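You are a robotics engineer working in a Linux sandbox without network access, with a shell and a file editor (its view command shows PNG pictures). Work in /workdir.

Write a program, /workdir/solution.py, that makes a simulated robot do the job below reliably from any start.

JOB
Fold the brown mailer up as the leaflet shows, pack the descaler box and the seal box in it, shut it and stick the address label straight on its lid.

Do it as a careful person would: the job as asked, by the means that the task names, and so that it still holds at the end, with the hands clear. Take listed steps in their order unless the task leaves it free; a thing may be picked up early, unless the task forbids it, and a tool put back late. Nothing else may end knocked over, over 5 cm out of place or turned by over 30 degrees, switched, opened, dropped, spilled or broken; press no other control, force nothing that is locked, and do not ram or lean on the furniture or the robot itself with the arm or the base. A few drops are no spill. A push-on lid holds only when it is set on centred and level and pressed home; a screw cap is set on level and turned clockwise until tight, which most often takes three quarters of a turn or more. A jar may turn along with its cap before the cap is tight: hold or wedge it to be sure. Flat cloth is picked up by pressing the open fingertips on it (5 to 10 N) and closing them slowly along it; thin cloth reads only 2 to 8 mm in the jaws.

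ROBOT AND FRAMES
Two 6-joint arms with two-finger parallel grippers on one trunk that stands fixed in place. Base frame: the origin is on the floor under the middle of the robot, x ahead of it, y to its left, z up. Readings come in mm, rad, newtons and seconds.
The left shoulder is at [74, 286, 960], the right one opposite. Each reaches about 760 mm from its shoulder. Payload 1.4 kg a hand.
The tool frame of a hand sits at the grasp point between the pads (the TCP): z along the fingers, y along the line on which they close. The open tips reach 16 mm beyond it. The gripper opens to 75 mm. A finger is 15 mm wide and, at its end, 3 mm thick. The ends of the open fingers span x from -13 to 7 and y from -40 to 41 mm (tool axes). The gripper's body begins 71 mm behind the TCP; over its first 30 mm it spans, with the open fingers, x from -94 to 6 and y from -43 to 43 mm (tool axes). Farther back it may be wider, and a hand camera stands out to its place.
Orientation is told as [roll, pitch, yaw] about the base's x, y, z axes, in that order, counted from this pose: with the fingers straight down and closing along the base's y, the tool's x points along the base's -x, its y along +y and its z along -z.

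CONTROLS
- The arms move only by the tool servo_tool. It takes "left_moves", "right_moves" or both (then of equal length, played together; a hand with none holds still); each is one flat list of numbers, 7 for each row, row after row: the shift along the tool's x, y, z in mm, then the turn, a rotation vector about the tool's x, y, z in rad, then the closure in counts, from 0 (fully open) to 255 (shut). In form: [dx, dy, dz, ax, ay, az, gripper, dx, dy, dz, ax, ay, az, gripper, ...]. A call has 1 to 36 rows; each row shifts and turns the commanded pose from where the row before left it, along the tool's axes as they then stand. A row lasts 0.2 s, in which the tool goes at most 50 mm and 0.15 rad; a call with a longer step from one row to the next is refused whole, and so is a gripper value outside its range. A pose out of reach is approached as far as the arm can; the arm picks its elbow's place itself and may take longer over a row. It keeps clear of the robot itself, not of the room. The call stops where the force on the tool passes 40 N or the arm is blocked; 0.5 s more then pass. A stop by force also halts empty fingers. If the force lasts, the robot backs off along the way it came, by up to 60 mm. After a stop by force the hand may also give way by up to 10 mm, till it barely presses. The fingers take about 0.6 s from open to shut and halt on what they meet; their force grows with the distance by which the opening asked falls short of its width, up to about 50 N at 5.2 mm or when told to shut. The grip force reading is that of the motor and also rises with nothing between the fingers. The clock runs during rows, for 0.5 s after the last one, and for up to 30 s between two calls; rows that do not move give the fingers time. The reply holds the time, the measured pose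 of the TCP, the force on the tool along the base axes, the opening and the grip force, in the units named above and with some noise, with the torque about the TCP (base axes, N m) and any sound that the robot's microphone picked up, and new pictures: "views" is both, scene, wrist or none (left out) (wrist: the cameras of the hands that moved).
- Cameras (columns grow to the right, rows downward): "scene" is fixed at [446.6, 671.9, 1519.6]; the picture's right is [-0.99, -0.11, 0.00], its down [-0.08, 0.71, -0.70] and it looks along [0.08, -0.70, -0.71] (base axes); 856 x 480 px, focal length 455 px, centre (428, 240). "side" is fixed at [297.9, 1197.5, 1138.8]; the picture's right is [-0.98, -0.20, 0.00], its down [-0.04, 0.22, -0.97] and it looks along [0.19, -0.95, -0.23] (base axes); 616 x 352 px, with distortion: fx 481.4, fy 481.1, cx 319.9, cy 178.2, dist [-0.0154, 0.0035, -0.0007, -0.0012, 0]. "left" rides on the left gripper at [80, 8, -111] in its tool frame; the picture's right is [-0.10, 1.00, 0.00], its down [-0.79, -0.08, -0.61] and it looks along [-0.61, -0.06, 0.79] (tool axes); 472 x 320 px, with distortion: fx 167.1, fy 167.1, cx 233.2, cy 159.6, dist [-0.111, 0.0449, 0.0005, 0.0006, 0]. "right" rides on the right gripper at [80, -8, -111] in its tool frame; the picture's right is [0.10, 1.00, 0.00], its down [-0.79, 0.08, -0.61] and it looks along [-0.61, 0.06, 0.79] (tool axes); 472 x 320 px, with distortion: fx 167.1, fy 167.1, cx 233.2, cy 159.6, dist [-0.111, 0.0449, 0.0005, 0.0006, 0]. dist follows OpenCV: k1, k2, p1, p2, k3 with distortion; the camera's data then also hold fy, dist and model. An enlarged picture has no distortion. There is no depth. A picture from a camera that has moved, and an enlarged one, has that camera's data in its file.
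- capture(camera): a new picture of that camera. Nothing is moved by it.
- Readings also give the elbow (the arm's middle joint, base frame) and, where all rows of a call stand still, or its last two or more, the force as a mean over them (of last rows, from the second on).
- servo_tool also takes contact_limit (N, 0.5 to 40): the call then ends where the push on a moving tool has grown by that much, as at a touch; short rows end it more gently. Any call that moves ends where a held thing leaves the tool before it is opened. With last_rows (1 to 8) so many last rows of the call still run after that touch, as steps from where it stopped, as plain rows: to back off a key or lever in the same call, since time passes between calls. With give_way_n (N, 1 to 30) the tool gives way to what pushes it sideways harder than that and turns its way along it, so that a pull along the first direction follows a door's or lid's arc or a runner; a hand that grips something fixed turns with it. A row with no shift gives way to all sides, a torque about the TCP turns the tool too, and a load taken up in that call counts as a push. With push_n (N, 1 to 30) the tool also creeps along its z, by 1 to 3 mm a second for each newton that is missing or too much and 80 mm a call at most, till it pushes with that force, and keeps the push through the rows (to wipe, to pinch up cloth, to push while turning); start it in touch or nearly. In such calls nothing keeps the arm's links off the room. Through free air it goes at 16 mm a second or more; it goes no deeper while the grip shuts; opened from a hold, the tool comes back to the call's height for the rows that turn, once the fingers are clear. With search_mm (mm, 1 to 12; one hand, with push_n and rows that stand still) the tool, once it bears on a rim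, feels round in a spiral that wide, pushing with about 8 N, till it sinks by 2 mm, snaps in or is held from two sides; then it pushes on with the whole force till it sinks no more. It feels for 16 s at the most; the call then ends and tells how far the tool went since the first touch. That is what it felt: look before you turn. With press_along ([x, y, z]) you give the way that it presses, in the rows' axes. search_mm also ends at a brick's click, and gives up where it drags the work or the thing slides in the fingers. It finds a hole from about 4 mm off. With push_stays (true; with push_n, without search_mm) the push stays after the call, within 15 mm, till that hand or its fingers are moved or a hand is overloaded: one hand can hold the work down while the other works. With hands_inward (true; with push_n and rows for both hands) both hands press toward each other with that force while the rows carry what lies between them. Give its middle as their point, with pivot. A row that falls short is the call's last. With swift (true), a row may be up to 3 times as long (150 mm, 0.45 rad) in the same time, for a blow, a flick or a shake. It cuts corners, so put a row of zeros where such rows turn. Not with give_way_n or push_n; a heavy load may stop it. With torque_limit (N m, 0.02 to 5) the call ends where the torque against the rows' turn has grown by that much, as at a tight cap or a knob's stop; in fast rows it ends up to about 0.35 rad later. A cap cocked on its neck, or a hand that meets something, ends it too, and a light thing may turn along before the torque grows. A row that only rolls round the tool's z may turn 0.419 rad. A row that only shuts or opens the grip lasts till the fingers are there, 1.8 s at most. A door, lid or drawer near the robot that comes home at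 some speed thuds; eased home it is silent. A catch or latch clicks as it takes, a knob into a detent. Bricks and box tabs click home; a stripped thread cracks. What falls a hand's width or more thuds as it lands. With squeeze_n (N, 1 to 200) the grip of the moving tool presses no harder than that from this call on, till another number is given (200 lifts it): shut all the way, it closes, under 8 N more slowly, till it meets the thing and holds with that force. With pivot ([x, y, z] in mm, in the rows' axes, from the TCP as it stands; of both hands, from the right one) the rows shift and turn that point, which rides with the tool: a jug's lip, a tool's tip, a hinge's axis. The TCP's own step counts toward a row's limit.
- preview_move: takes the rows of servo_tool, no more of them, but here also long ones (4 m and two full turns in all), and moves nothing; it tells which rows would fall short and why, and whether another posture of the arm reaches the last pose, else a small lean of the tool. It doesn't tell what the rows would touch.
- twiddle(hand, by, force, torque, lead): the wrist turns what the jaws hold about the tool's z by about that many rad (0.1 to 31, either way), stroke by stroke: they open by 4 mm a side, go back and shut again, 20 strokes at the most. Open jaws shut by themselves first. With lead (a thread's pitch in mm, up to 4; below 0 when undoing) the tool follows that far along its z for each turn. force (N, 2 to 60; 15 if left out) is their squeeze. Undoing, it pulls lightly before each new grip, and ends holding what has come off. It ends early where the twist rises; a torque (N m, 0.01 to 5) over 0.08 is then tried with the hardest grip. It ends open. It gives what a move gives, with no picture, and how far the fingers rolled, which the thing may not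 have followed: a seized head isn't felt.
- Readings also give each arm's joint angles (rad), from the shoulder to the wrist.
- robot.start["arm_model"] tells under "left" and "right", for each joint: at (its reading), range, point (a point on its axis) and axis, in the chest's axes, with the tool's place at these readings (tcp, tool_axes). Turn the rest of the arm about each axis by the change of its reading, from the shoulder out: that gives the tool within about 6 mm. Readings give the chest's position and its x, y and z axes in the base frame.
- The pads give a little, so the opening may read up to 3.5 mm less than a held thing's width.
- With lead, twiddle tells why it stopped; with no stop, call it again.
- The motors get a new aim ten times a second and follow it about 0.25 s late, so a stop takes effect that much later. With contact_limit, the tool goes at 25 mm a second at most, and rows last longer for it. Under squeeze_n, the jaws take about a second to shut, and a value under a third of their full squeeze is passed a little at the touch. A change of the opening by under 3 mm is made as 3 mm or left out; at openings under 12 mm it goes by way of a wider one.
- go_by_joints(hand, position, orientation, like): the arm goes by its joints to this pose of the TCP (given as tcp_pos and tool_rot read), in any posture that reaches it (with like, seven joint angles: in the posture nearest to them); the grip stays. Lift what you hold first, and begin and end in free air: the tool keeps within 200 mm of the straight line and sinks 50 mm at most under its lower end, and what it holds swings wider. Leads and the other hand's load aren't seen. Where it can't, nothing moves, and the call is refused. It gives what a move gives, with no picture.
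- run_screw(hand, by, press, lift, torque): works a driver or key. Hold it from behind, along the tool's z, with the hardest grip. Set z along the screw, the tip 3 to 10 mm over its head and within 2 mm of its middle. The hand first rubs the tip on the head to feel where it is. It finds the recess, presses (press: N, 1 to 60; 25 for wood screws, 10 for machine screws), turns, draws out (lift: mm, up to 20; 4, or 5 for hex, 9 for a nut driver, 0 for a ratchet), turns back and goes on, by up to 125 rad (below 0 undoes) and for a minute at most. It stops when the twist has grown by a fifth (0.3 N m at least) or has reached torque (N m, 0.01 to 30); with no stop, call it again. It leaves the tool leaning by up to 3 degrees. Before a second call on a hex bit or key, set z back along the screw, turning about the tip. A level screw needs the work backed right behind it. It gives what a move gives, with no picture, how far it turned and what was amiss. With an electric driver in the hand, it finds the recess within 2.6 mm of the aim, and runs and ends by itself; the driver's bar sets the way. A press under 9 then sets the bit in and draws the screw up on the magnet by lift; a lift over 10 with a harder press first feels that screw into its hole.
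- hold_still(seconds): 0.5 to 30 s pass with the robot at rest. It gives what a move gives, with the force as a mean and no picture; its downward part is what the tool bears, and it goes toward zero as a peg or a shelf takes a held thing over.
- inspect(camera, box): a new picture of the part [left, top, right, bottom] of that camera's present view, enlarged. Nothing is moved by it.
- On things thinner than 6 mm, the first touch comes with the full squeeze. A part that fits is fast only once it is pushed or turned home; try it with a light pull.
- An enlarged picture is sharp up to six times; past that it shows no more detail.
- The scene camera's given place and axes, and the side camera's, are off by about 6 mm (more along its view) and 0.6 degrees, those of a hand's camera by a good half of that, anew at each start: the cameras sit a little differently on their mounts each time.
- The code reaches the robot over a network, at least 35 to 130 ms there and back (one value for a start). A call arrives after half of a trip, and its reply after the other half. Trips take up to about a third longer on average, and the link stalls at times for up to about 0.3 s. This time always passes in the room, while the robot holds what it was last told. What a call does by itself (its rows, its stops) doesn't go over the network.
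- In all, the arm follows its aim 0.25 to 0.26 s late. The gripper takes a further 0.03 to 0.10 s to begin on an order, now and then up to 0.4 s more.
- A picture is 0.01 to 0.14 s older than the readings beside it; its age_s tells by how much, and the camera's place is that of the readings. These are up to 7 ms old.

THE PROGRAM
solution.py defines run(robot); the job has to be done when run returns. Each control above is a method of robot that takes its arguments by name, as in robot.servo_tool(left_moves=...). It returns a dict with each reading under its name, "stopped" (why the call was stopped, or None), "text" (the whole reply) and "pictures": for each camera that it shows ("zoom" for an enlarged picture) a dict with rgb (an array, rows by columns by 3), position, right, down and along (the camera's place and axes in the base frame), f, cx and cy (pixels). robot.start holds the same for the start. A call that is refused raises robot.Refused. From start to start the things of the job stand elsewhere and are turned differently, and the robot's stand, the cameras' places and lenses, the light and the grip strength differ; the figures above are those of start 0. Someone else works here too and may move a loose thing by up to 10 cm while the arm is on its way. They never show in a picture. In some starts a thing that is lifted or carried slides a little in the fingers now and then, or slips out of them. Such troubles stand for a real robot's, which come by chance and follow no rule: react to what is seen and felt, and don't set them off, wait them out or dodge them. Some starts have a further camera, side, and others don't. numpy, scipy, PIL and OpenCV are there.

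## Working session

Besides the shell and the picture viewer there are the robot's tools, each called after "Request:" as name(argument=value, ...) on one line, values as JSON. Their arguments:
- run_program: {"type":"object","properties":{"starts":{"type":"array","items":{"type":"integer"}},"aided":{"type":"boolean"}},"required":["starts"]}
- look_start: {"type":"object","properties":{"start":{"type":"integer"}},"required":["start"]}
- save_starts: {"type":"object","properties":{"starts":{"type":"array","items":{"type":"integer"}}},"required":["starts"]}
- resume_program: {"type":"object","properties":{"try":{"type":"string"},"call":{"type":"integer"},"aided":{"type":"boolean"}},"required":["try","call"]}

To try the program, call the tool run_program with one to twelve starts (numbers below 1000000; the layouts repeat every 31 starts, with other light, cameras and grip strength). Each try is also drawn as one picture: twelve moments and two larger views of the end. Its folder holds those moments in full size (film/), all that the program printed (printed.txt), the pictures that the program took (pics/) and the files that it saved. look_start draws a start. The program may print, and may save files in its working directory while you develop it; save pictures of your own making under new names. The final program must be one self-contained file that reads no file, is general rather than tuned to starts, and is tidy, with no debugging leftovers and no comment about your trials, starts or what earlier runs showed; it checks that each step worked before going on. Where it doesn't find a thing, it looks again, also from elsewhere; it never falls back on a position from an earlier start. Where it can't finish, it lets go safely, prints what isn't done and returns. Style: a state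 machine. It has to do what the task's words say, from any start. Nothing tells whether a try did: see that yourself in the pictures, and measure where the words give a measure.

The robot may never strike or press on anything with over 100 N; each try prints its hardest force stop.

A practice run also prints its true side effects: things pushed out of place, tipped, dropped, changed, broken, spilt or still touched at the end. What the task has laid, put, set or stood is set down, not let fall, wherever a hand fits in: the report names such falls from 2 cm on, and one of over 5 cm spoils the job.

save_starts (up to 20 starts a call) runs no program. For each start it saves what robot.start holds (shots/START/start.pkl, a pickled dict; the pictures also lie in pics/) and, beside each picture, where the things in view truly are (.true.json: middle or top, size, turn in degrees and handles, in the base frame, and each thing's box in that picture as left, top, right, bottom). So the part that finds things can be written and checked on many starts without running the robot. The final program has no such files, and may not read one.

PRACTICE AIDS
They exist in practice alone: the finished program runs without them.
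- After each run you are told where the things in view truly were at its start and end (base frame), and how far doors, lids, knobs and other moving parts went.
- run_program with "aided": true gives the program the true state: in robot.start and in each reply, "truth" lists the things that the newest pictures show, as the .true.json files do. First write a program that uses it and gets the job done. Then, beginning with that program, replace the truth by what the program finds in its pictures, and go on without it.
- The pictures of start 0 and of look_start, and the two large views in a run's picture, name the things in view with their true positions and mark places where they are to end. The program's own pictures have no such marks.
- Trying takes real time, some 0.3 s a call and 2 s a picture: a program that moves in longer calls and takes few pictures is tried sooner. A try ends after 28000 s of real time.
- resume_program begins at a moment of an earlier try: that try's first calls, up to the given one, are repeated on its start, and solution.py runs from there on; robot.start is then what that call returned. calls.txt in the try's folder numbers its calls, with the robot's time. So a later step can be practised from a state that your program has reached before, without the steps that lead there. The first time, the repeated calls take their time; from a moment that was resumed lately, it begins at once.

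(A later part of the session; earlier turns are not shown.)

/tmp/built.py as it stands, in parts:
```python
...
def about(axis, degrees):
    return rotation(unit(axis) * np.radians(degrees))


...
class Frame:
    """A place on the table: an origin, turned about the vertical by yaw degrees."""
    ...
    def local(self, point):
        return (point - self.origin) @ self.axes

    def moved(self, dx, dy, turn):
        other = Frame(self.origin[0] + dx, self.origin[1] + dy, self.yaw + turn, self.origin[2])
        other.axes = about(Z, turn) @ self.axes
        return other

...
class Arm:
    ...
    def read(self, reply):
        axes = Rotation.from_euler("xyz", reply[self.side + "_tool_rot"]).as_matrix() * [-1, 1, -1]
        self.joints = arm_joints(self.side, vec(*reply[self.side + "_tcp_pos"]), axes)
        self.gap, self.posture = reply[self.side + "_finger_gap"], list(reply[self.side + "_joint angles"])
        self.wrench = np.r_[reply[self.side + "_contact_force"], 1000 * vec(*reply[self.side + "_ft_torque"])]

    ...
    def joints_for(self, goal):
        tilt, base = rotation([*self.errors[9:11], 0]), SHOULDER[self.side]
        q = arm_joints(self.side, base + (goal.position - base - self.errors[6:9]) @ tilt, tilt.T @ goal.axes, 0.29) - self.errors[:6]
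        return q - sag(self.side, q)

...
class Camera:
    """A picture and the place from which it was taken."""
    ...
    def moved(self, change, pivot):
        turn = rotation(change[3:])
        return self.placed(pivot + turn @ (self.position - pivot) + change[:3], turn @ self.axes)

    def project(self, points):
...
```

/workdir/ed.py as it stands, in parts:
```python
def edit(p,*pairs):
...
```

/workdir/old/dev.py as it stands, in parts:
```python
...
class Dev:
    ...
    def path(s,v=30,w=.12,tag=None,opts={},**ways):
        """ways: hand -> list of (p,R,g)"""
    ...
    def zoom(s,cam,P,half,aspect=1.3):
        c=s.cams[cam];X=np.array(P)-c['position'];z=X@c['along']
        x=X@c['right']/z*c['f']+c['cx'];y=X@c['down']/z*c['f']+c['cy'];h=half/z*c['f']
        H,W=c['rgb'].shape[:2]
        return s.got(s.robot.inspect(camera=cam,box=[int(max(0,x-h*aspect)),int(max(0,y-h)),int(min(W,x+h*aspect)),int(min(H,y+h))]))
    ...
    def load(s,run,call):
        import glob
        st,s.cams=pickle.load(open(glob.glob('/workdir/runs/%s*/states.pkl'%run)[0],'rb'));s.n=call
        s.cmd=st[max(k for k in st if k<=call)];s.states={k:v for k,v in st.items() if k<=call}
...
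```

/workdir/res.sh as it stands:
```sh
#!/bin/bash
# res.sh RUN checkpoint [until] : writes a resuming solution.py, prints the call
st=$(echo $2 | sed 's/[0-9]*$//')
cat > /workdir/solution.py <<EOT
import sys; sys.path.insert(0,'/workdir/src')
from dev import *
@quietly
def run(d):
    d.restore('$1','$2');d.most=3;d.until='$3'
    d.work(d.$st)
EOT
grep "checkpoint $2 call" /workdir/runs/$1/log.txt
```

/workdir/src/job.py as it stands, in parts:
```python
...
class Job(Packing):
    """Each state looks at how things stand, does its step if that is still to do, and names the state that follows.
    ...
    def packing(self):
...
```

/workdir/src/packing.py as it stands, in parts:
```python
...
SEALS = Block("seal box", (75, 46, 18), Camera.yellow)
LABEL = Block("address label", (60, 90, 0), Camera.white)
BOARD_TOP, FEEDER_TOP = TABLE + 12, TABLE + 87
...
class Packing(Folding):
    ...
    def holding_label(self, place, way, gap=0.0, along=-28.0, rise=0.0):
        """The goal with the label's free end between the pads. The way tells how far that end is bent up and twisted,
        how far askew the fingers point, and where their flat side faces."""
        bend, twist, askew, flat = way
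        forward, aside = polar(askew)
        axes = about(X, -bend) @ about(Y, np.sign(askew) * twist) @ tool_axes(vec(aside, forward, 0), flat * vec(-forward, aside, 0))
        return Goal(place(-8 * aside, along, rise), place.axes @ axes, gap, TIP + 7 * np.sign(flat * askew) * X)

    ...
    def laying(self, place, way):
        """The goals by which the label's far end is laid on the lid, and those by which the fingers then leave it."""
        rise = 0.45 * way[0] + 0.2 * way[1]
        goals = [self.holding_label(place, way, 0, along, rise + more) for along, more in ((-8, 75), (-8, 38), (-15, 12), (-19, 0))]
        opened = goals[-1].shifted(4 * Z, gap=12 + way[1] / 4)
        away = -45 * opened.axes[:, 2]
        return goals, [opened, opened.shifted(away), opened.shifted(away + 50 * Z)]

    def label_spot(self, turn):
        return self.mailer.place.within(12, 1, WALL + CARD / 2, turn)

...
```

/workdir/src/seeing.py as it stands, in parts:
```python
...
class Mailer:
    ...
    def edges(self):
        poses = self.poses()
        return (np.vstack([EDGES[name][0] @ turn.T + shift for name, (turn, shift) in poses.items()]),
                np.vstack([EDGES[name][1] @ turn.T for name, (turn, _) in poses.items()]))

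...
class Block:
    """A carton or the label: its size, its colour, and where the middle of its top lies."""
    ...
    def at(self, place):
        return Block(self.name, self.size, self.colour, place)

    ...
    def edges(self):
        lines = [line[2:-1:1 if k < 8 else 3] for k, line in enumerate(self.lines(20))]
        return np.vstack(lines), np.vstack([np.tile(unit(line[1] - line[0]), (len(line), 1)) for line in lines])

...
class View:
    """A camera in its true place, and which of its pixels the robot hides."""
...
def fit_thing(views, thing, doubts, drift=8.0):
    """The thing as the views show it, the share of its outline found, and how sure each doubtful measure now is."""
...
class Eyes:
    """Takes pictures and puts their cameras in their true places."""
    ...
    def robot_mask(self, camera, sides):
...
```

```bash
cd /workdir && cat src/seeing.py; ./res.sh 105_start13 peeling_label; ./res.sh 105_start30 peeling_label; ./res.sh 105_start16 peeling_label; ./res.sh 105_start13 peeling_label
```

```text
from cameras import *

# ---------------------------------------------------------------- seeing the folded mailer


def panel_edges(step=4.0):
    """For each panel, points round the edge of both its faces, and the way along the edge at each."""
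    edges = {}
    for name, (*_, corners) in PANELS.items():
        points, ways = [], []
        for a, b in zip(corners, corners[1:] + corners[:1]):
            a, b = vec(*a, 0), vec(*b, 0)
            count = max(1, int(np.linalg.norm(b - a) / step))
            points += [a + (b - a) * (i + 0.5) / count for i in range(count)]
            ways += [unit(b - a)] * count
        edges[name] = np.vstack([points, points + CARD * Z]), np.vstack([ways, ways])
    return edges


def panel_rings():
    """Each panel's outline, with enough points on it to bend in a wide lens."""
    return {name: np.array([vec(*a, CARD / 2) + vec(*np.subtract(b, a), 0) * t
                            for a, b in zip(corners, corners[1:] + corners[:1]) for t in (0, 0.25, 0.5, 0.75)])
            for name, (*_, corners) in PANELS.items()}


def panel_grids(step=14.0):
    """Points spread over each panel."""
    grid = np.mgrid[-240:240:step, -130:310:step].reshape(2, -1).T
    return {name: np.vstack([RINGS[name]] + [vec(*p, CARD / 2) for p in grid if cv2.pointPolygonTest(np.float32(corners), p, False) > 0])
            for name, (*_, corners) in PANELS.items()}


EDGES, RINGS = panel_edges(), panel_rings()
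GRIDS = panel_grids()


class Mailer:
    """Where the mailer lies and how far each of its creases is folded, in degrees."""

    def __init__(self, place, angles=()):
        self.place, self.angles = place, {**dict.fromkeys(PANELS, 0.0), **dict(angles)}

    def changed(self, change, names):
        return Mailer(self.place.moved(*change[:3]), {**self.angles, **{n: self.angles[n] + d for n, d in zip(names, change[3:])}})

    def folded(self, angles, place=None):
        return Mailer(place or self.place, {**self.angles, **angles})

    def gripping(self, panel, spot, skew, gap=0.0, flat_side=None):
        """The goal with a spot of a panel between the pads. The fingers point toward its crease and along skew;
        unless told otherwise, their flat side faces away from skew."""
        turn, shift = self.poses()[panel]
        axes = tool_axes(skew - PANELS[panel][2], -skew if flat_side is None else flat_side)
        return Goal(turn @ vec(*spot, CARD / 2) + shift, turn @ axes, gap, np.zeros(3))

    def poses(self):
        return {name: (self.place.axes @ turn, self.place(shift)) for name, (turn, shift) in panel_poses(self.angles).items()}

    def point(self, panel, u, v, w=CARD / 2):
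        turn, shift = self.poses()[panel]
        return turn @ vec(u, v, w) + shift

    def edges(self):
        poses = self.poses()
        return (np.vstack([EDGES[name][0] @ turn.T + shift for name, (turn, shift) in poses.items()]),
                np.vstack([EDGES[name][1] @ turn.T for name, (turn, _) in poses.items()]))

    def spheres(self):
        points = np.vstack([GRIDS[name] @ turn.T + shift for name, (turn, shift) in self.poses().items()])
        return np.c_[points, np.full(len(points), 3.0)]

    def faces(self, finely=False):
        return [(RINGS[name] + w * Z) @ turn.T + shift for name, (turn, shift) in self.poses().items()
                for w in ((-CARD / 2, CARD / 2) if finely else (0,))]

    def looks(self, view):
        """How much each pixel looks like this thing, the image in which its edges show, and the pixels that tell nothing."""
        return view.camera.card(), view.camera.warmth(), view.hidden | view.camera.dark(2)


class Block:
    """A carton or the label: its size, its colour, and where the middle of its top lies."""

    def __init__(self, name, size, colour=None, place=None):
        self.name, self.size, self.colour, self.place = name, vec(*size), colour, place
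        self.outline = np.array([(1, 1), (-1, 1), (-1, -1), (1, -1)]) * self.size[:2] / 2

    def at(self, place):
        return Block(self.name, self.size, self.colour, place)

    def changed(self, change, names):
        return self.at(self.place.moved(*change))

    def lines(self, count):
        top, share = np.c_[self.outline, np.zeros(4)], np.linspace(0, 1, count, endpoint=False)[:, None]
        bottom = top - self.size[2] * Z
        ends = [*zip(top, np.roll(top, -1, 0)), *zip(bottom, np.roll(bottom, -1, 0)), *zip(top, bottom)]
        return [self.place(a + (b - a) * share) for a, b in ends[:12 if self.size[2] else 4]]

    def edges(self):
        lines = [line[2:-1:1 if k < 8 else 3] for k, line in enumerate(self.lines(20))]
        return np.vstack(lines), np.vstack([np.tile(unit(line[1] - line[0]), (len(line), 1)) for line in lines])

    def faces(self, finely=False):
        top = np.vstack(self.lines(4)[:4])
        return [top - depth * self.place.axes[:, 2] for depth in np.linspace(0, self.size[2], 1 + int(self.size[2] / 2))]

    def gaps(self, spheres):
        beyond = abs(self.place.local(spheres[:, :3]) + self.size[2] / 2 * Z) - self.size / 2
        return np.linalg.norm(np.maximum(beyond, 0), axis=1) + np.minimum(beyond.max(1), 0) - spheres[:, 3]

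    def looks(self, view):
        tint = self.colour(view.camera)
        return np.clip(tint, 0, 1), tint, view.hidden

    def search(self, view, region, height, stand=None):
        """How well this thing matches at best in a view, and the thing in that place; it may lie on a dark stand of a given outline."""
        likeness, _, hidden = self.looks(view)
        against = 1 - likeness if stand is None else view.camera.black()
        score, place = match_shape(view.camera, np.float32((likeness - against) / 2 * (hidden == 0)), [self.outline],
                                   12 if stand is None else stand, height, region, 3.0, range(-180, 0 if stand is None else 180, 6))
        return score, self.at(place)


def silhouette(thing, camera, scale, finely=False):
    mask = np.zeros([int(n * scale) for n in camera.image.shape[:2]], np.uint8)
    for face in thing.faces(finely):
        cv2.fillPoly(mask, [np.int32(np.clip((camera.project(face) + 0.5) * scale - 0.5, -4000, 4000) * 16)], 1, shift=4)
    return mask


class View:
    """A camera in its true place, and which of its pixels the robot hides."""

    def __init__(self, camera, hidden):
        self.camera, self.hidden = camera, np.uint8(hidden)


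def cover_best(sights, thing, doubts, drift):
    """Moves a thing and what is doubtful of its shape, step by smaller step, till its silhouette covers its colour best."""
    names, ballots = list(doubts), []
    spread = vec(drift, drift, drift / 2.5, *doubts.values())
    change = np.zeros(len(spread))
    for camera, likeness, _, hidden in sights:
        scale = (200 if isinstance(thing, Mailer) else 470) / camera.image.shape[1]
        size = [int(n * scale) for n in camera.image.shape[1::-1]]
        ballots.append((camera, scale, cv2.resize((likeness - 0.5) * (hidden == 0), size, interpolation=cv2.INTER_AREA)))

    def merit(x):
        moved = thing.changed(x, names)
        return sum((votes * silhouette(moved, camera, scale)).sum() for camera, scale, votes in ballots) - 2 * ((x / spread) ** 2).sum()

    best = merit(change)
    for size in (1, 0.5, 0.25, 0.25, 0.12):
        for k in range(len(spread)):
            shares = np.arange(-3, 3.1, 0.25) if size == 1 and spread[k] > 30 else (-2, -1, -0.5, 0.5, 1, 2)
            for trial in [change + np.eye(len(spread))[k] * spread[k] * size * share for share in shares]:
                score = merit(trial)
                if score > best:
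                    best, change = score, trial
    return change, spread


def fit_thing(views, thing, doubts, drift=8.0):
    """The thing as the views show it, the share of its outline found, and how sure each doubtful measure now is."""
    names, sights = list(doubts), [(view.camera, *thing.looks(view)) for view in views]
    change, spread = cover_best(sights, thing, doubts, drift)
    for reach in (6, 4, 3, 2):
        guess, found, expected = thing.changed(change, names), [], 0
        points, ways = guess.edges()
        for camera, likeness, image, hidden in sights:
            cover = silhouette(guess, camera, 2.0, True)
            pixels, normals = camera.normals(points, ways)
            normals *= np.where(sample(cover, 2 * (pixels + 3 * normals) + 0.5) > 0, -1, 1)[:, None]
            covered = [sample(cover, 2 * (pixels + k * normals) + 0.5) > 0 for k in (-3, 0.9, 2, 4)]
            seen = covered[0] & ~np.any(covered[1:], 0) & camera.shows(pixels) & (sample(hidden, pixels) == 0)
            if seen.sum() > 10:
                edges, fall = find_edges(image, pixels[seen], normals[seen], reach)
                clear = (fall > 0.2 * np.percentile(fall, 75)) & (sample(likeness, edges - 3 * normals[seen]) > 0.2)
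                found.append((camera, np.flatnonzero(seen)[clear], edges[clear], normals[seen][clear]))
                expected += seen.sum()
        if not found:
            return thing, 0.0, doubts

        def misfit(x):
            points = thing.changed(x, names).edges()[0]
            return np.concatenate([((camera.project(points[used]) - edges) * normals).sum(1)
                                   for camera, used, edges, normals in found] + [x / spread])

        fit = least_squares(misfit, change, loss="cauchy", f_scale=max(0.7, reach / 4), x_scale=spread, ftol=1e-4)
        change = fit.x
    sure = 2 * np.sqrt(np.diag(np.linalg.pinv(fit.jac.T @ fit.jac)))[3:]
    return thing.changed(change, names), (abs(fit.fun[:-len(spread)]) < 1.5).sum() / expected, dict(zip(names, sure))


class Eyes:
    """Takes pictures and puts their cameras in their true places."""

    def __init__(self, hands):
        self.hands, self.robot = hands, hands.robot
        self.scene = Camera(self.robot.start["pictures"]["scene"])
        self.scene_error = np.zeros(6), self.scene.position

    def picture(self, name):
        return Camera(self.robot.capture(camera=name)["pictures"][name])

    def share_hidden(self, spheres):
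        """How much of the table the spheres hide from the scene camera."""
        rays = np.mgrid[220:700:30, -400:500:30, TABLE:TABLE + 1].reshape(3, -1).T - self.scene.position
        rays /= np.linalg.norm(rays, axis=1, keepdims=True)
        centres = spheres[:, :3] - self.scene.position
        return ((centres**2).sum(1) - (rays @ centres.T) ** 2 < (spheres[:, 3] + 15) ** 2).any(1).mean()

    def robot_mask(self, camera, sides):
        mask = np.zeros(camera.image.shape[:2], np.uint8)
        for arm in (self.hands[side] for side in sides):
            for sphere in arm_spheres(arm.side, arm.joints + arm.errors[:6], arm.gap):
                centre = sphere[:3] + arm.errors[6:9]
                depth = (centre - camera.position) @ camera.axes[:, 2]
                if depth > 1.5 * sphere[3]:
                    radius = (sphere[3] + 5) / depth * camera.focal[0] + 2
                    cv2.circle(mask, [int(v) for v in camera.project(centre)], int(radius), 1, -1)
        return mask

    def hand_view(self, side):
        arm, camera = self.hands[side], self.picture(side)
        true = true_camera(arm, camera, joints_of_picture(arm, camera), arm.errors)
        hidden = hand_mask(in_hand(camera, side, arm.errors[11:]), arm.gap) | self.robot_mask(true, set(SIGN) - {side})
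        return View(true, hidden)

    def scene_view(self, centre=None, half=300.0):
        if centre is None:
            camera = self.picture("scene")
        else:
            given = self.scene.moved(*self.scene_error)
            pixels = given.project(centre + half * np.array([X, -X, Y, -Y, 0.8 * Z]))
            size = vec(*self.scene.image.shape[1::-1])
            box = np.r_[np.clip(pixels.min(0), 0, size - 40), np.clip(pixels.max(0), 40, size)]
            camera = Camera(self.robot.inspect(camera="scene", box=[int(v) for v in box])["pictures"]["zoom"])
        camera = camera.moved(*self.scene_error)
        return View(camera, self.robot_mask(camera, SIGN))
checkpoint peeling_label call 799
checkpoint peeling_label call 744
checkpoint peeling_label call 746
checkpoint peeling_label call 799
```

Request:
resume_program(try="105_start13", call=799, aided=true)

```text
start 13: the program ran to its end; ended at 1364 s after 81 calls; force stops 0; side effects: none; picture: runs/108_start13/film.png
truly, at the start (base frame, mm): brown mailer middle [362.0, 130.0, 741.0], turned -71.0 degrees; descaler box middle [375.0, -413.0, 762.0], turned -8.0 degrees; brown mailer inside top [365.0, 131.0, 743.0], turned -71.0 degrees; seal box middle [386.0, -329.0, 761.0], turned -8.0 degrees; address label middle [399.0, -232.0, 827.0], turned -8.0 degrees; brown mailer right front ear middle [315.0, -16.0, 741.0], turned to -0.0 degrees (shut 90.0, open 0.0); brown mailer front wall middle [274.0, 99.0, 741.0], turned to 0.0 degrees (shut 90.0, open 0.0); brown mailer right outer wall middle [404.0, 7.0, 741.0], turned to 0.0 degrees (shut 90.0, open 0.0); brown mailer right wall top middle [416.0, -26.0, 741.0], turned to 0.0 degrees (shut 90.0, open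 0.0); brown mailer right inner wall middle [427.0, -58.0, 741.0], turned to 0.0 degrees (shut 90.0, open 0.0); brown mailer left front ear middle [235.0, 215.0, 741.0], turned to -0.0 degrees (shut 90.0, open 0.0); label feeder middle [404.0, -194.0, 789.0], turned -8.0 degrees; brown mailer right back ear middle [489.0, 45.0, 741.0], turned to 0.0 degrees (shut 90.0, open 0.0); brown mailer back wall middle [449.0, 161.0, 741.0], turned to -0.0 degrees (shut 90.0, open 0.0); brown mailer left outer wall middle [319.0, 253.0, 741.0], turned to 0.0 degrees (shut 90.0, open 0.0); brown mailer left wall top middle [307.0, 286.0, 741.0], turned to 0.0 degrees (shut 90.0, open 0.0)
truly, at the end (base frame, mm): brown mailer middle [343.0, 198.0, 741.0], turned -87.0 degrees; descaler box middle [337.0, 227.0, 753.0], turned 4.0 degrees; brown mailer inside top [347.0, 198.0, 743.0], turned -87.0 degrees; address label middle [342.0, 178.0, 804.0], turned 109.0 degrees; service pack board middle [391.0, -299.0, 746.0], turned -8.0 degrees; label feeder middle [405.0, -194.0, 789.0], turned -8.0 degrees
truly, parts that move: brown mailer right front ear turns from 90 (shut) to 0 (open) degrees: -0 at the start, -3.6 to 152.2 on the way, 89.5 at the end; brown mailer front wall turns from 90 (shut) to 0 (open) degrees: 0 at the start, 0 to 136.7 on the way, 89.4 at the end; brown mailer right outer wall turns from 90 (shut) to 0 (open) degrees: 0 at the start, -1.1 to 90.4 on the way, 89.6 at the end; brown mailer right wall top turns from 90 (shut) to 0 (open) degrees: 0 at the start, 0 to 99.1 on the way, 84.5 at the end; brown mailer right inner wall turns from 90 (shut) to 0 (open) degrees: 0 at the start, 0 to 110.7 on the way, 94.8 at the end; brown mailer left front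 ear turns from 90 (shut) to 0 (open) degrees: -0 at the start, -3.6 to 149.6 on the way, 89.5 at the end; brown mailer right back ear turns from 90 (shut) to 0 (open) degrees: 0 at the start, -78.8 to 149.4 on the way, 89.6 at the end; brown mailer back wall turns from 90 (shut) to 0 (open) degrees: -0 at the start, -0 to 163 on the way, 90.9 at the end
reached
checking
```

```bash
cd /workdir && cut -c1-150 runs/108_start13/log.txt; grep -E 'plan|on lid|laid|pinned|astride' runs/105_start13/log.txt | tail -8 | cut -c1-170; ls runs/108_start13/pics runs/108_start13 | head -60
```

```text
#799 MARK peeling_label t1186 | 343,198,741 y-87 
checkpoint peeling_label2 call 799
#802    close 0.89 0.97 [ 408.8 -234.6  827. ] -8.0 true [400.0, -232.0, 827.0] -8.0
#803 plan (6.675, 'right', (20, 36, 60, 1), (40, 0, 60, 1), 180)
#811 astride |r e-0,-1,-1 F2,-3,3 o2 | 343,198,741 y-87 B?91 LID?91 rbe=89 rfe=89 RI=94 rw=90 RO=89 RT=84 TF?88
#817 MARK sticking_label t1224 | 343,198,741 y-87 B=91 F=89 LT=80 LID=91 rbe=89 rfe=89 RI=94 rw=90 RO=89 RT=84 TF=88
checkpoint sticking_label call 817
#818 feeder 69 50 of 207
#820   seen q0.92 [354.1 196. ] -87.0 lid=108~6 | 343,198,741 y-87 B=91 F=89 LT=80 LID=91 rbe=89 rfe=89 RI=94 rw=90 RO=89 RT=84 TF=88
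#826 laid |r e-3,-2,1 F1,0,0 o3 | 343,198,741 y-87 B=91 F=89 LT=80 LID=91 rbe=89 rfe=89 RI=94 rw=90 RO=89 RT=84 TF=88
#833 pinned |r e-3,-1,1 F1,-0,0 o3 |l e1,1,1 F-0,1,-7 o16 | 343,198,741 y-87 B=91 F=89 lw=91 LT?80 LID=91 rbe=89 rfe=89 RI=94 rw=90 RO=89 RT=84 TF=88
#841 MARK pressing_label t1265 | 343,198,741 y-87 B?91 F?89 lw?91 LT?80 LID?91 rbe?89 rfe?89 RI?94 rw?90 RO?89 RT?84 TF?88
checkpoint pressing_label call 841
#844    on lid 0.90 1.00 askew 15.8 [352.6 176.5 804.5] -71.2 true [342.0, 179.0, 805.0] 109.0
#855 dabbed 8 |l e1,-6,-5 F-0,1,1 o4 | 343,198,741 y-87 B=91 F=89 lw=91 LT=80 LID=91 rbe=89 rfe?89 RI=94 rw=90 RO=89 RT=84 TF=88
#865 dabbed 30 |l e-1,-1,-5 F-0,1,2 o5 | 343,198,741 y-87 B=90 F=89 lw=91 LT=80 LID=91 rbe=89 rfe?89 RI=94 rw=90 RO=89 RT=84 TF=88
#874 dabbed 50 |l e-1,-3,2 F0,0,0 o2 | 343,198,741 y-87 B=90 F=89 lw=91 LT=80 LID=91 rbe=89 rfe?89 RI=94 rw=90 RO=89 RT=84 TF=88
#875 MARK checking t1349 | 343,198,741 y-87 B=90 F=89 lw=91 LT=80 LID=91 rbe=89 rfe?89 RI=94 rw=90 RO=89 RT=84 TF=88
checkpoint checking call 875
#878    on lid 0.91 1.00 askew 16.0 [353.  177.5 804.5] -71.1 true [342.0, 178.0, 804.0] 109.0
#880   seen q0.99 [354.9 196. ] -87.2 lid=108~30 | 343,198,741 y-87 B?90 F?89 lw?91 LT?80 LID?91 rbe?89 rfe?89 RI?94 rw?90 RO?89 RT?84 TF?88
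Not done: the label does not lie straight on the lid
#563 astride |r e1,1,0 F-1,-1,1 o4 | 417,172,741 y-54 B?90 F?89 lbe?89 lfe?89 LI?98 LO?89 LT?80 LID?-7 rbe?89 rfe?89 RI?94 RO?89 RT?84 TF?1
#592 astride |r e1,0,6 F3,7,-12 o8 | 419,175,741 y-55 B?90 F?89 lbe?89 lfe?89 LI?98 LO?89 LT?80 LID?-7 rbe?89 rfe=89 RI=94 RO=89 RT=84 TF?1
#803 plan (8.875, 'right', (20, 24, 60, 1), (40, 0, 60, 1), 180)
#811 astride |r e-1,-1,-0 F0,0,-0 o1 | 343,198,741 y-87 B?91 F?89 lbe?89 lfe?89 LI?98 lw?91 LO?89 LT?80 LID?91 rbe=89 rfe=89 RI=94 rw=90 RO=89 RT=84 TF?88
#827 laid |r e-2,-2,1 F0,-0,0 o2 | 343,198,741 y-87 B=91 F=89 lbe?89 lfe?89 LI?98 lw?91 LO?89 LT=80 LID=91 rbe=89 rfe=89 RI=94 rw=90 RO=89 RT=84 TF=88
#836 pinned |r e-1,-1,2 F0,-0,-0 o2 |l e0,-2,0 F-0,0,-6 o13 | 343,198,741 y-87 B=91 F=89 lbe?89 lfe?89 LI?98 lw=91 LO?89 LT?80 LID=91 rbe=89 rfe=89 RI=94 rw=90 RO=89 RT=8
#847    on lid 0.89 1.00 askew -8.2 [353.1 187.4 804.5] -95.2 true [342.0, 190.0, 804.0] 85.0
#882    on lid 0.88 1.00 askew -8.0 [353.9 188.4 804.5] -95.0 true [343.0, 190.0, 804.0] 85.0
runs/108_start13:
calls.txt
cp_checking.pkl
cp_peeling_label2.pkl
cp_pressing_label.pkl
cp_sticking_label.pkl
film
film.png
log.pkl
log.txt
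ov_0802_t0.png
ov_0820_v0.png
ov_0820_v1.png
ov_0844_t0.png
ov_0878_t0.png
ov_0880_v0.png
pics
printed.txt
solution.py
wrench.pkl

runs/108_start13/pics:
859_zoom.json
859_zoom.png
862_right.json
862_right.png
872_zoom.json
872_zoom.png
874_zoom.json
874_zoom.png
876_zoom.json
876_zoom.png
878_zoom.json
878_zoom.png
879_zoom.json
879_zoom.png
880_right.json
880_right.png
884_zoom.json
884_zoom.png
887_zoom.json
887_zoom.png
895_zoom.json
895_zoom.png
898_zoom.json
898_zoom.png
905_left.json
905_left.png
940_left.json
940_left.png
942_zoom.json
942_zoom.png
```

```bash
cd /workdir && cat mont.py; python3 mont.py 108_start13 3 1.0 '87*zoom' '88*zoom' '89*zoom' '880_right' 2>&1 | tail -3
```

```text
import sys,glob,cv2,numpy as np,os
# usage: mont.py [run|-] cols scale pattern... ; makes pics/m.png
def last(): return sorted(glob.glob('/workdir/runs/*'))[-1]
run=last() if sys.argv[1]=='-' else sorted(glob.glob('/workdir/runs/%s*'%sys.argv[1]),key=len)[0]
cols=int(sys.argv[2]);sc=float(sys.argv[3]);fs=[]
for p in sys.argv[4:]: fs+=sorted(glob.glob(os.path.join(run,p)))
ims=[]
for f in fs:
    im=cv2.imread(f);im=cv2.resize(im,None,fx=sc,fy=sc,interpolation=cv2.INTER_AREA);cv2.putText(im,os.path.basename(f)[:-4],(3,14),0,.5,(0,255,255),1);ims.append(im)
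H=max(i.shape[0] for i in ims);W=max(i.shape[1] for i in ims)
o=np.zeros((H*((len(ims)+cols-1)//cols),W*cols,3),np.uint8)
for k,im in enumerate(ims): o[k//cols*H:k//cols*H+im.shape[0],k%cols*W:k%cols*W+im.shape[1]]=im
cv2.imwrite('/workdir/pics/m.png',o);print(run,len(ims),o.shape)
  File "/workdir/mont.py", line 10, in <module>
    H=max(i.shape[0] for i in ims);W=max(i.shape[1] for i in ims)
ValueError: max() iterable argument is empty
```

```bash
cd /workdir && python3 mont.py 108_start13 3 0.6 'pics/87*zoom.png' 'pics/88*zoom.png' 'pics/89*zoom.png' 'pics/880_right.png' 2>&1 | tail -3
```

```text
/workdir/runs/108_start13 10 (1152, 1542, 3)
```

View /workdir/pics/m.png

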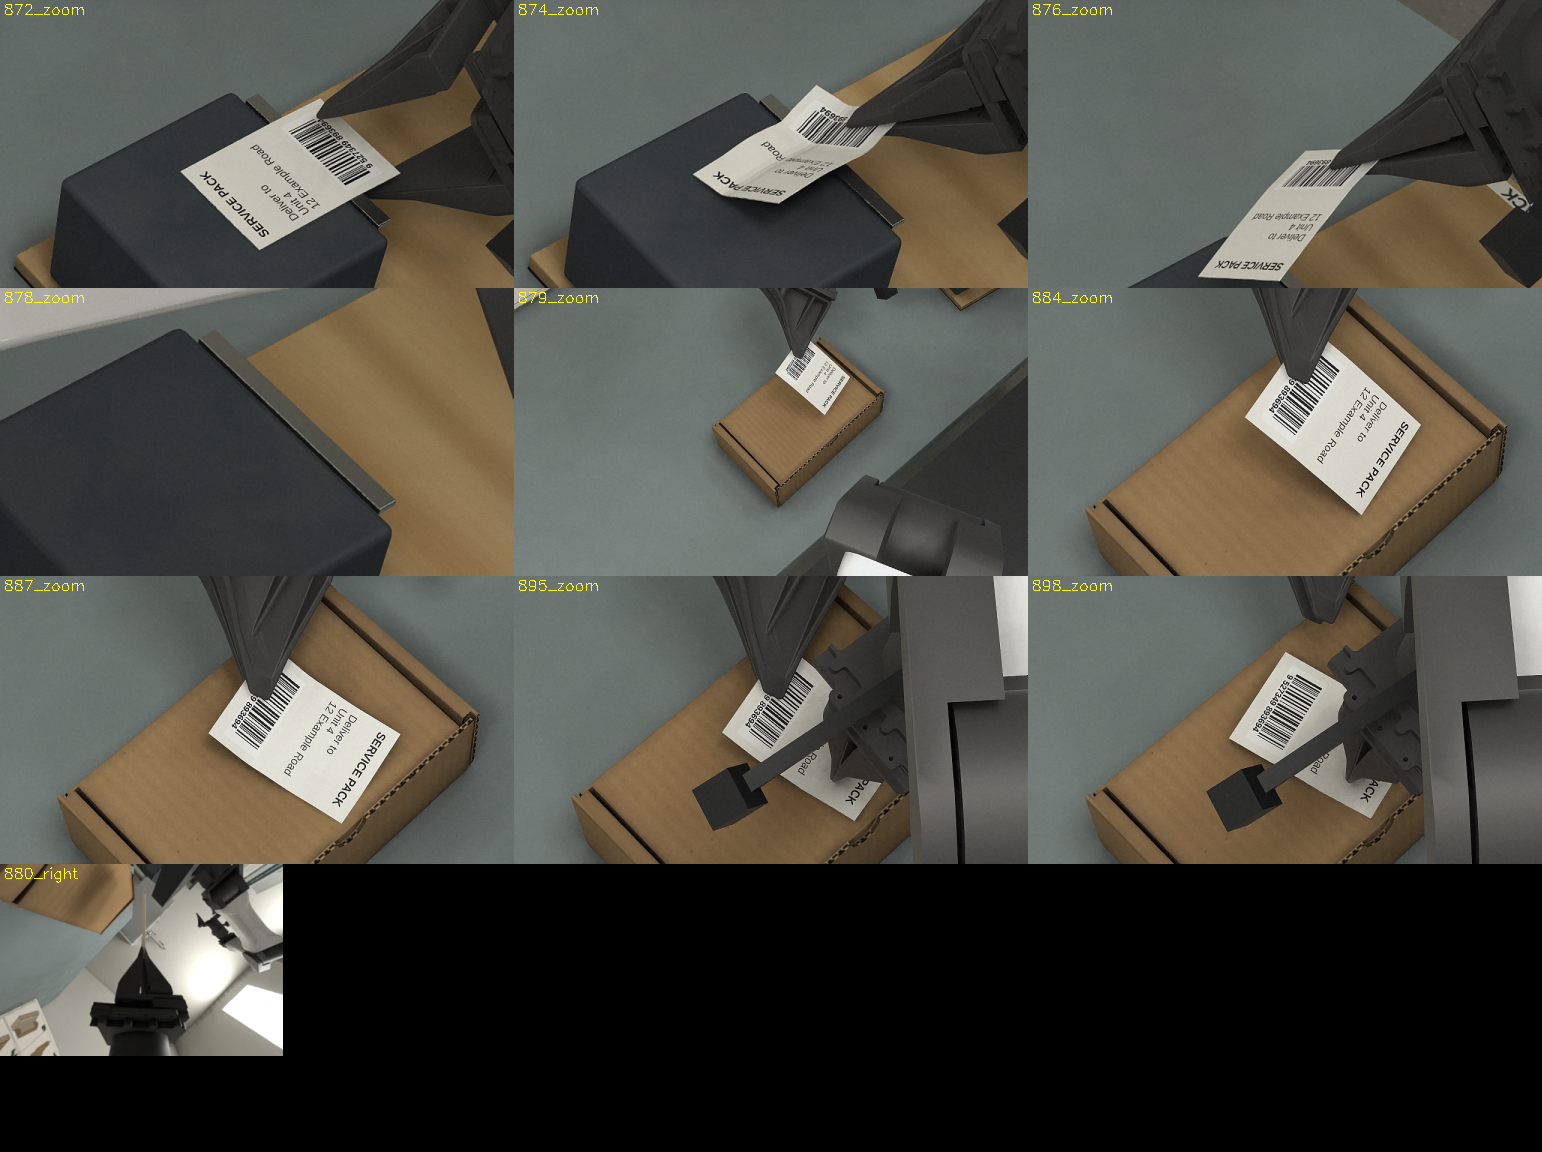

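```bash
cd /workdir && cat src/cameras.py; cat runs/108_start13/pics/884_zoom.json
```

```text
from arms import *
from mailer import *

# ---------------------------------------------------------------- cameras


class Camera:
    """A picture and the place from which it was taken."""

    def __init__(self, picture):
        self.image = picture["rgb"].astype(np.float32)
        self.position = vec(*picture["position"])
        u, _, vt = np.linalg.svd(np.array([picture["right"], picture["down"], picture["along"]], float).T)
        self.axes = u @ vt
        self.focal = vec(picture["f"], picture.get("fy", picture["f"]))
        self.centre = vec(picture["cx"], picture["cy"]) - 0.5
        self.lens = np.zeros(5) if picture.get("dist") is None else vec(*picture["dist"])

    def placed(self, position, axes):
        other = object.__new__(Camera)
        vars(other).update(vars(self), position=position, axes=axes)
        return other

    def moved(self, change, pivot):
        turn = rotation(change[3:])
        return self.placed(pivot + turn @ (self.position - pivot) + change[:3], turn @ self.axes)

    def project(self, points):
        local = (points - self.position) @ self.axes
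        depth = np.maximum(local[..., 2], 1e-3)
        x, y = local[..., 0] / depth, local[..., 1] / depth
        k1, k2, p1, p2, _ = self.lens
        r = np.minimum(x * x + y * y, 9)
        k = 1 + k1 * r + k2 * r * r
        return np.stack([x * k + 2 * p1 * x * y + p2 * (r + 2 * x * x),
                         y * k + p1 * (r + 2 * y * y) + 2 * p2 * x * y], -1) * self.focal + self.centre

    def shows(self, pixels, border=3):
        return ((pixels > border) & (pixels < vec(*self.image.shape[1::-1]) - 1 - border)).all(-1)

    def normals(self, points, ways):
        """Pixels of edge points, and the picture's direction to the right of the way along the edge."""
        pixels = self.project(points)
        normals = (self.project(points + 0.1 * ways) - pixels)[:, ::-1] * [-1, 1]
        return pixels, normals / (np.linalg.norm(normals, axis=1, keepdims=True) + 1e-9)

    def warmth(self):
        return self.image[..., 0] - self.image[..., 2]

    def card(self):
        """How much each pixel looks like brown card: about 1 on card, 0 on the table and on dark things."""
        red, green, blue = cv2.GaussianBlur(self.image, (0, 0), 1).transpose(2, 0, 1)
        tint = (red - blue) / (red + green + blue + 30)
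        browns = tint[(tint > 0.1) & (tint < 0.25)]
        level = np.percentile(browns, 70) if browns.size > 300 else 0.16
        return np.clip((tint - level + 0.1) / 0.05, 0, 1)

    def filled(self, image):
        """An image of this camera with its fine dark print closed over."""
        return cv2.morphologyEx(image, cv2.MORPH_CLOSE, np.ones((5, 5)))

    def blue(self):
        red, green, blue = self.image.transpose(2, 0, 1)
        return (self.filled((blue - (red + green) / 2) / (red + green + blue + 30)) - 0.025) / 0.09

    def yellow(self):
        red, green, blue = self.image.transpose(2, 0, 1)
        return (self.filled((np.minimum(red, green) - blue) / (red + green + blue + 30)) - 0.12) / 0.1

    def white(self):
        least = self.filled(self.image.min(2))
        return (least / np.percentile(least, 99.8) - 0.4) / 0.5

    def black(self):
        return np.clip((0.55 - self.image.max(2) / np.percentile(self.image.min(2), 99.8)) / 0.12, 0, 1)

    def dark(self, grow=3):
        value = cv2.GaussianBlur(self.image.max(2), (0, 0), 1)
        return cv2.dilate(np.uint8(value < 0.42 * np.percentile(value, 85)), np.ones((2 * grow + 1,) * 2)) > 0


def sample(image, pixels):
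    return map_coordinates(image, [pixels[..., 1], pixels[..., 0]], order=1, mode="nearest")


def find_edges(image, pixels, normals, reach):
    """Along each normal, the place where the image falls most steeply, and how steeply."""
    steps = np.arange(-reach - 2, reach + 2.01, 0.5)
    line = pixels[:, None] + steps[:, None] * normals[:, None]
    beside = (normals[:, ::-1] * [1, -1])[:, None]
    fall = -2 * gaussian_filter1d(sum(sample(image, line + k * beside) for k in (-1, 0, 1)) / 3, 1.6, axis=1, order=1)
    best, rows = 4 + np.argmax(fall[:, 4:-4], 1), np.arange(len(pixels))
    a, b, c = (fall[rows, best + k] for k in (-1, 0, 1))
    offsets = steps[best] + 0.5 * np.clip(0.5 * (a - c) / np.minimum(a - 2 * b + c, -1e-6), -1, 1)
    return pixels + offsets[:, None] * normals, b


def fit_camera(camera, image, points, ways, pivot, spread, reaches, hidden):
    """The change of the camera's pose that lays known edges on those in the image, its covariance, and the share found."""
    change = np.zeros(6)
    for reach in reaches:
        pixels, normals = camera.moved(change, pivot).normals(points, ways)
        seen = camera.shows(pixels) & (sample(hidden, pixels) == 0)
        if seen.sum() < 40:
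            return None
        edges, fall = find_edges(image, pixels[seen], normals[seen], reach)
        clear = fall > 0.3 * np.percentile(fall, 75)
        used, edges, normals = points[seen][clear], edges[clear], normals[seen][clear]

        def misfit(x):
            return np.r_[((camera.moved(x, pivot).project(used) - edges) * normals).sum(1), 0.3 * x / spread]

        fit = least_squares(misfit, change, loss="cauchy", f_scale=max(0.3, reach / 6), x_scale=spread)
        change = fit.x
    return change, 0.25 * np.linalg.inv(fit.jac.T @ fit.jac), (abs(fit.fun[:-6]) < 0.6).sum() / seen.sum()


def on_table(camera, image, left, far, size, step, height=TABLE):
    """The image as seen from above: rows run toward the robot from x = far, columns to its right from y = left."""
    rows, columns = np.mgrid[:size[0], :size[1]]
    pixels = camera.project(np.stack([far - rows * step, left - columns * step, np.full(size, height)], -1)).astype(np.float32)
    return cv2.remap(image, pixels[..., 0], pixels[..., 1], cv2.INTER_LINEAR)


def match_shape(camera, votes, shape, surround, height, region, step, yaws):
    """How well and where, on a level, polygons best cover the votes for them while their surround covers those against.
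    The surround is a polygon, or a ring of that width; the region is the least and the greatest x and y."""
    half = int((np.linalg.norm(np.vstack(shape), axis=1).max() + np.linalg.norm(np.atleast_2d(surround), axis=1).max()) / step)
    (near, right), (far, left) = np.array(region) + vec(-1, 1)[:, None] * half * step
    level = on_table(camera, votes, left, far, (int((far - near) / step), int((left - right) / step)), step, height)

    def drawn(polygons, yaw):
        canvas = np.zeros((2 * half + 1,) * 2, np.float32)
        for corners in polygons:
            cv2.fillPoly(canvas, [np.int32(np.round(half - (np.array(corners) @ about(Z, yaw)[:2, :2].T)[:, ::-1] / step))], 1)
        return canvas

    best = (-1, None)
    for yaw in yaws:
        inside = drawn(shape, yaw)
        around = drawn([surround], yaw) if np.ndim(surround) else cv2.dilate(inside, np.ones((2 * int(surround / step) + 1,) * 2))
        around *= 1 - inside
        _, score, _, (column, row) = cv2.minMaxLoc(cv2.matchTemplate(level, inside / inside.sum() - around / around.sum(), cv2.TM_CCORR))
        if score > best[0]:
            best = score, Frame(far - (row + half) * step, left - (column + half) * step, yaw, height)
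    return best


def find_blank(camera):
    """Where the flat blank lies, and how well its shape matches (about 1 at best)."""
    score, place = match_shape(camera, camera.card(), [corners for *_, corners in PANELS.values()], 20, TABLE,
                               ((100, -300), (800, 700)), 5.0, range(-180, 180, 3))
    points, ways = blank_outline()
    for reach in (5, 3, 2):
        pixels, normals = camera.normals(place(points), ways @ place.axes.T)
        edges, fall = find_edges(camera.warmth(), pixels, normals, reach)
        clear = camera.shows(pixels) & (fall > 0.3 * np.percentile(fall, 75))
        place = place.moved(*least_squares(lambda x: ((camera.project(place.moved(*x)(points)) - edges) * normals).sum(1)[clear],
                                           np.zeros(3), loss="soft_l1").x)
    return place, score


# ---------------------------------------------------------------- calibration against the flat blank

CAMERA_PLACE = {"left": vec(80.3, 7.8, -111.6), "right": vec(80.3, -7.8, -110.5)}
CAMERA_AXES = {side: np.array([[0.0973 * s, 0.9953, 0], [-0.7871, 0.0769 * s, -0.6121], [-0.6092, 0.0596 * s, 0.7908]]).T
               for side, s in SIGN.items()}
FINGER_INSIDE = [(3, 37.5, 14.5), (-4, 37.5, 15.1), (-13, 37.5, 7.1), (-22, 37.5, -5.2), (-33, 37.5, -23.2), (-44, 37.5, -39.6)]
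FINGER_OUTSIDE = [(7, 54.0, -38), (7, 48.4, -25), (7, 43.4, -12), (7, 41.9, -3), (7, 40.5, 5), (7, 38.8, 13)]
ERROR_SPREAD = vec(0.025, 0.015, 0.015, 0.04, 0.04, 0.04, 10, 2, 3, 0.008, 0.008, 0.6, 0.6, 0.8, 0.004, 0.004, 0.004)


def in_hand(camera, side, mount):
    """A hand's camera in the axes of its tool."""
    return camera.placed(CAMERA_PLACE[side], CAMERA_AXES[side]).moved(mount, TIP)


def joints_of_picture(arm, camera):
    axes = camera.axes @ CAMERA_AXES[arm.side].T
    return arm.bent(arm_joints(arm.side, camera.position - axes @ CAMERA_PLACE[arm.side], axes))


def true_camera(arm, camera, joints, errors):
    position, axes = arm.pose_at(joints, errors)
    local = in_hand(camera, arm.side, errors[11:])
    return camera.placed(position + axes @ local.position, axes @ local.axes)


def hand_mask(camera, gap):
    """The pixels that a hand hides from its own camera, which is given in the tool's axes."""
    mask = np.zeros(camera.image.shape[:2], np.uint8)
    parts = [[(x, y, z) for x in (-94, 8) for y in (-46, 46) for z in (-101, -62)],
             [(x, y, z) for x in (-72, -14) for y in (-30, 30) for z in (-135, -100)]]
    for s in (-1, 1):
        parts.append([(x, s * (gap / 2 + y), z) for x, z, thick in ((7, 16, 3), (-7, 16, 3), (7, -55, 27), (-60, -40, 20), (7, -75, 27))
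                      for y in (0, thick)])
    for part in parts:
        cv2.fillConvexPoly(mask, cv2.convexHull(np.int32(camera.project(np.array(part, float)).round())), 1)
    return cv2.dilate(mask, np.ones((7, 7)))


def fit_mount(side, camera):
    """How the camera sits on its hand, from the outline of the open fingers."""
    points, ways = [], []
    for line in map(np.array, (FINGER_INSIDE, FINGER_OUTSIDE)):
        for outline in (line[::-1], line * [1, -1, 1]):
            for a, b in zip(outline, outline[1:]):
                points += [a + (b - a) * t for t in (0.125, 0.375, 0.625, 0.875)]
                ways += [unit(b - a)] * 4
    fit = fit_camera(in_hand(camera, side, np.zeros(6)), -camera.image.mean(2), np.array(points), -np.array(ways), TIP,
                     vec(3, 3, 4, 0.006, 0.006, 0.006), (9, 6, 4, 2, 2), np.zeros(camera.image.shape[:2], np.uint8))
    return fit[0] if fit and fit[2] > 0.7 else None


def locate_camera(camera, place, hidden, pivot):
    """Where a hand's camera truly is, from the flat blank in its picture: that pose and its covariance."""
    points, ways = blank_outline()
    points, ways = place(points), ways @ place.axes.T
    card, hidden = cv2.GaussianBlur(camera.card(), (0, 0), 2), np.uint8(hidden | camera.dark())
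    best = (-np.inf, None)
    for pan in np.radians(np.arange(-9, 9.1, 1.5)):
        for tilt in np.radians(np.arange(-9, 9.1, 1.5)):
            trial = camera.placed(camera.position, camera.axes @ rotation([tilt, pan, 0]))
            pixels, normals = trial.normals(points, ways)
            seen = camera.shows(pixels) & (sample(hidden, pixels) == 0)
            score = (sample(card, pixels - 5 * normals) - sample(card, pixels + 5 * normals))[seen].sum()
            best = max(best, (score, trial), key=lambda pair: pair[0])
    fit = fit_camera(best[1], camera.warmth(), points, ways, pivot, vec(10, 10, 10, 0.05, 0.05, 0.05), (12, 8, 5, 3, 2), hidden)
    return (best[1].moved(fit[0], pivot), fit[1]) if fit and fit[2] > 0.6 else None


def fit_arms(hands, sightings, mounts, place):
    """Sets the arms' errors so that they explain the sightings, each a camera's pose in the blank's axes.
    Returns where the blank then lies, and what remains unexplained of each sighting in mm."""
    slack = np.diag(vec(0.5, 0.5, 0.5, 0.002, 0.002, 0.002) ** 2)
    weights = [np.linalg.inv(np.linalg.cholesky(covariance + slack)) for *_, covariance in sightings]
    expected = np.concatenate([np.r_[np.zeros(11), mounts[side]] for side in mounts] + [np.zeros(3)])
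    spread = np.r_[np.tile(ERROR_SPREAD, len(mounts)), 100, 100, 10]

    def misses(x):
        errors, blank = dict(zip(mounts, x[:-3].reshape(-1, 17))), place.moved(*x[-3:])
        for side, joints, pivot, seen, _ in sightings:
            model = true_camera(hands[side], seen, joints, errors[side])
            turn = blank.axes.T @ model.axes @ seen.axes.T
            shift = blank.local(model.position) + turn @ (pivot - seen.position) - pivot
            yield np.r_[blank.axes @ shift, blank.axes @ rotation_vector(turn)]

    start = np.concatenate([np.r_[hands[side].errors[:11], mounts[side]] for side in mounts] + [np.zeros(3)])
    x = least_squares(lambda x: np.concatenate([w @ miss for w, miss in zip(weights, misses(x))] + [(x - expected) / spread]),
                      start, x_scale=spread, loss="soft_l1", f_scale=2.5, ftol=1e-4).x
    for side, errors in zip(mounts, x[:-3].reshape(-1, 17)):
        hands[side].errors = errors
    return place.moved(*x[-3:]), np.array([np.linalg.norm(miss[:3]) for miss in misses(x)])
{"position": [-16.1, 439.9, 1679.2], "right": [-0.6643, -0.7475, 0.0], "down": [-0.6167, 0.5481, -0.565], "along": [0.4223, -0.3753, -0.8251], "f": 2946.7, "cx": 602.3, "cy": -131.4, "age_s": 0.026}
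```

```bash
cd /workdir && cat ed.py && python3 - <<'EOF'
from ed import edit
edit('src/seeing.py',
("""        return Block(self.name, self.size, self.colour, place)
""","""        return type(self)(self.name, self.size, self.colour, place)
"""),
("""def silhouette(thing, camera, scale, finely=False):""","""class Sheet(Block):
    \"\"\"The label, which may turn and tilt about the spot by which it is held.\"\"\"

    HELD = vec(0, -28, 0)

    def changed(self, change, names):
        rise, bend, twist = (dict(zip(names, change[3:])).get(name, 0.0) for name in ("rise", "bend", "twist"))
        held, place = self.place(self.HELD), self.place.moved(*change[:3])
        place.axes = place.axes @ about(X, bend) @ about(Y, twist)
        place.origin = held + vec(*change[:2], rise) - place.axes @ self.HELD
        return self.at(place)


def silhouette(thing, camera, scale, finely=False):"""))
edit('src/packing.py',("""LABEL = Block("address label",""","""LABEL = Sheet("address label","""))
EOF
cat > /tmp/t_hang.py <<'EOF'
import sys,glob,pickle,json,re;sys.path.insert(0,'/workdir/src')
from dev import *
from PIL import Image
ims=[]
for run in sys.argv[1:]:
    d='/workdir/runs/'+run
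    try: n,st,arms,ey=pickle.load(open(d+'/cp_pressing_label.pkl','rb'))
    except Exception as e: print(run,e);continue
    log=open(d+'/log.txt').read()
    laid=int(re.findall(r'#(\d+) laid',log)[0])
    calls=[l for l in open(d+'/calls.txt')]
    zs=sorted(glob.glob(d+'/pics/*zoom.png'),key=lambda f:int(os.path.basename(f).split('_')[0]))
    # the hover picture: count zooms from the end
    big=[f for f in zs if json.load(open(f[:-3]+'json'))['f']>2000]
    j=Job.__new__(Job);vars(j).update(st)
    side,way,turn=j.label_plan;spot=j.label_spot(turn)
    f=big[-4]
    c=json.load(open(f[:-3]+'json'));c['rgb']=np.array(Image.open(f).convert('RGB'));cam=Camera(c).moved(*ey['scene_error'])
    coming,_=j.laying(spot,way);g=coming[1];arm=arms[side];arm.joints=arm.joints_for(g);arm.gap=0
    e=Eyes.__new__(Eyes);e.hands=arms;view=View(cam,e.robot_mask(cam,[side]))
    flat=j.holding_label(spot,(0,0,*way[2:]))
    R=g.axes@flat.axes.T
    place=Frame(0,0,spot.yaw);place.axes=R@spot.axes;place.origin=g.position+R@(spot.origin-flat.position)
    seen,share,sure=fit_thing([view],LABEL.at(place),{'rise':4,'bend':10,'twist':8},10)
    L=spot.axes.T@seen.place.axes
    print(run,os.path.basename(f),re.findall(r'plan .*',log)[0],'q%.2f'%share,'x heading %.1f y heading %.1f'%(np.degrees(np.arctan2(L[1,0],L[0,0])),np.degrees(np.arctan2(-L[0,1],L[1,1]))),'pitch %.0f roll %.0f'%(np.degrees(np.arcsin(L[2,1])),np.degrees(np.arcsin(L[2,0]))),spot.local(seen.place(Sheet.HELD))-spot.local(place(Sheet.HELD)),{k:round(v,1) for k,v in sure.items()},re.findall(r'askew \S+',log))
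    im=np.ascontiguousarray(np.uint8(cam.image[...,::-1]));im[view.hidden>0]//=2
    for p in cam.project(LABEL.at(place).edges()[0]): cv2.circle(im,tuple(int(x) for x in p),1,(255,0,0),-1)
    for p in cam.project(seen.edges()[0]): cv2.circle(im,tuple(int(x) for x in p),2,(0,0,255),-1)
    ims.append(cv2.resize(im,(500,290)))
while len(ims)%3: ims.append(ims[0]*0)
cv2.imwrite('/workdir/pics/m.png',np.vstack([np.hstack(ims[i:i+3]) for i in range(0,len(ims),3)]))
EOF
ls -d runs/*/cp_pressing_label.pkl; python3 /tmp/t_hang.py 108_start13 105_start13 105_start15 105_start16 105_start21 105_start30
```

```text
def edit(p,*pairs):
    s=open(p).read()
    for a,b in pairs:
        if isinstance(a,tuple):
            i=s.index(a[0]);j=s.index(a[1],i);s=s[:i]+b+s[j:]
        else:
            assert s.count(a)==1,(p,a,s.count(a));s=s.replace(a,b)
    open(p,'w').write(s)
runs/092_start4/cp_pressing_label.pkl
runs/092_start7/cp_pressing_label.pkl
runs/095_start12/cp_pressing_label.pkl
runs/095_start20/cp_pressing_label.pkl
runs/105_start13/cp_pressing_label.pkl
runs/105_start15/cp_pressing_label.pkl
runs/105_start16/cp_pressing_label.pkl
runs/105_start2/cp_pressing_label.pkl
runs/105_start21/cp_pressing_label.pkl
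runs/105_start30/cp_pressing_label.pkl
runs/108_start13/cp_pressing_label.pkl
108_start13 884_zoom.png plan (6.675, 'right', (20, 36, 60, 1), (40, 0, 60, 1), 180) q1.00 x heading 12.0 y heading 21.3 pitch -44 roll -10 [0.4 0.3 6.6] {'rise': np.float64(6.0), 'bend': np.float64(0.7), 'twist': np.float64(1.4)} ['askew 15.8', 'askew 16.0']
105_start13 884_zoom.png plan (8.875, 'right', (20, 24, 60, 1), (40, 0, 60, 1), 180) q0.81 x heading -7.3 y heading -8.1 pitch -51 roll 1 [-1.8 -7.2 -6.7] {'rise': np.float64(13.8), 'bend': np.float64(1.3), 'twist': np.float64(2.8)} ['askew -8.2', 'askew -8.0']
105_start15 885_zoom.png plan (np.float64(11.619775109413382), 'left', (20, 0, -20, 1), (40, 0, -20, 1), 0) q0.96 x heading -0.9 y heading -3.4 pitch -49 roll 2 [4.1 1.7 0.7] {'rise': np.float64(8.5), 'bend': np.float64(2.2), 'twist': np.float64(2.8)} ['askew -0.5', 'askew -0.5']
105_start16 826_zoom.png plan (8.1, 'left', (20, 24, -90, -1), (30, 24, -90, -1), 180) q0.00 x heading 12.6 y heading 0.0 pitch -30 roll 21 [0. 0. 0.] {'rise': 4, 'bend': 10, 'twist': 8} ['askew -3.7', 'askew -3.7']
105_start21 912_zoom.png plan (10.65, 'right', (20, 0, 60, 1), (50, 0, 60, 1), 180) q0.31 x heading 0.9 y heading 0.3 pitch -60 roll 0 [32.2  7.1  0.1] {'rise': np.float64(8.0), 'bend': np.float64(3.1), 'twist': np.float64(16.4)} ['askew 0.3', 'askew 0.4']
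105_start30 825_zoom.png plan (np.float64(9.34818845464695), 'right', (20, 12, 70, 1), (50, 0, 70, 1), 180) q0.00 x heading 0.0 y heading -0.0 pitch -50 roll -0 [0. 0. 0.] {'rise': 4, 'bend': 10, 'twist': 8} ['askew -4.2', 'askew -4.1']
```

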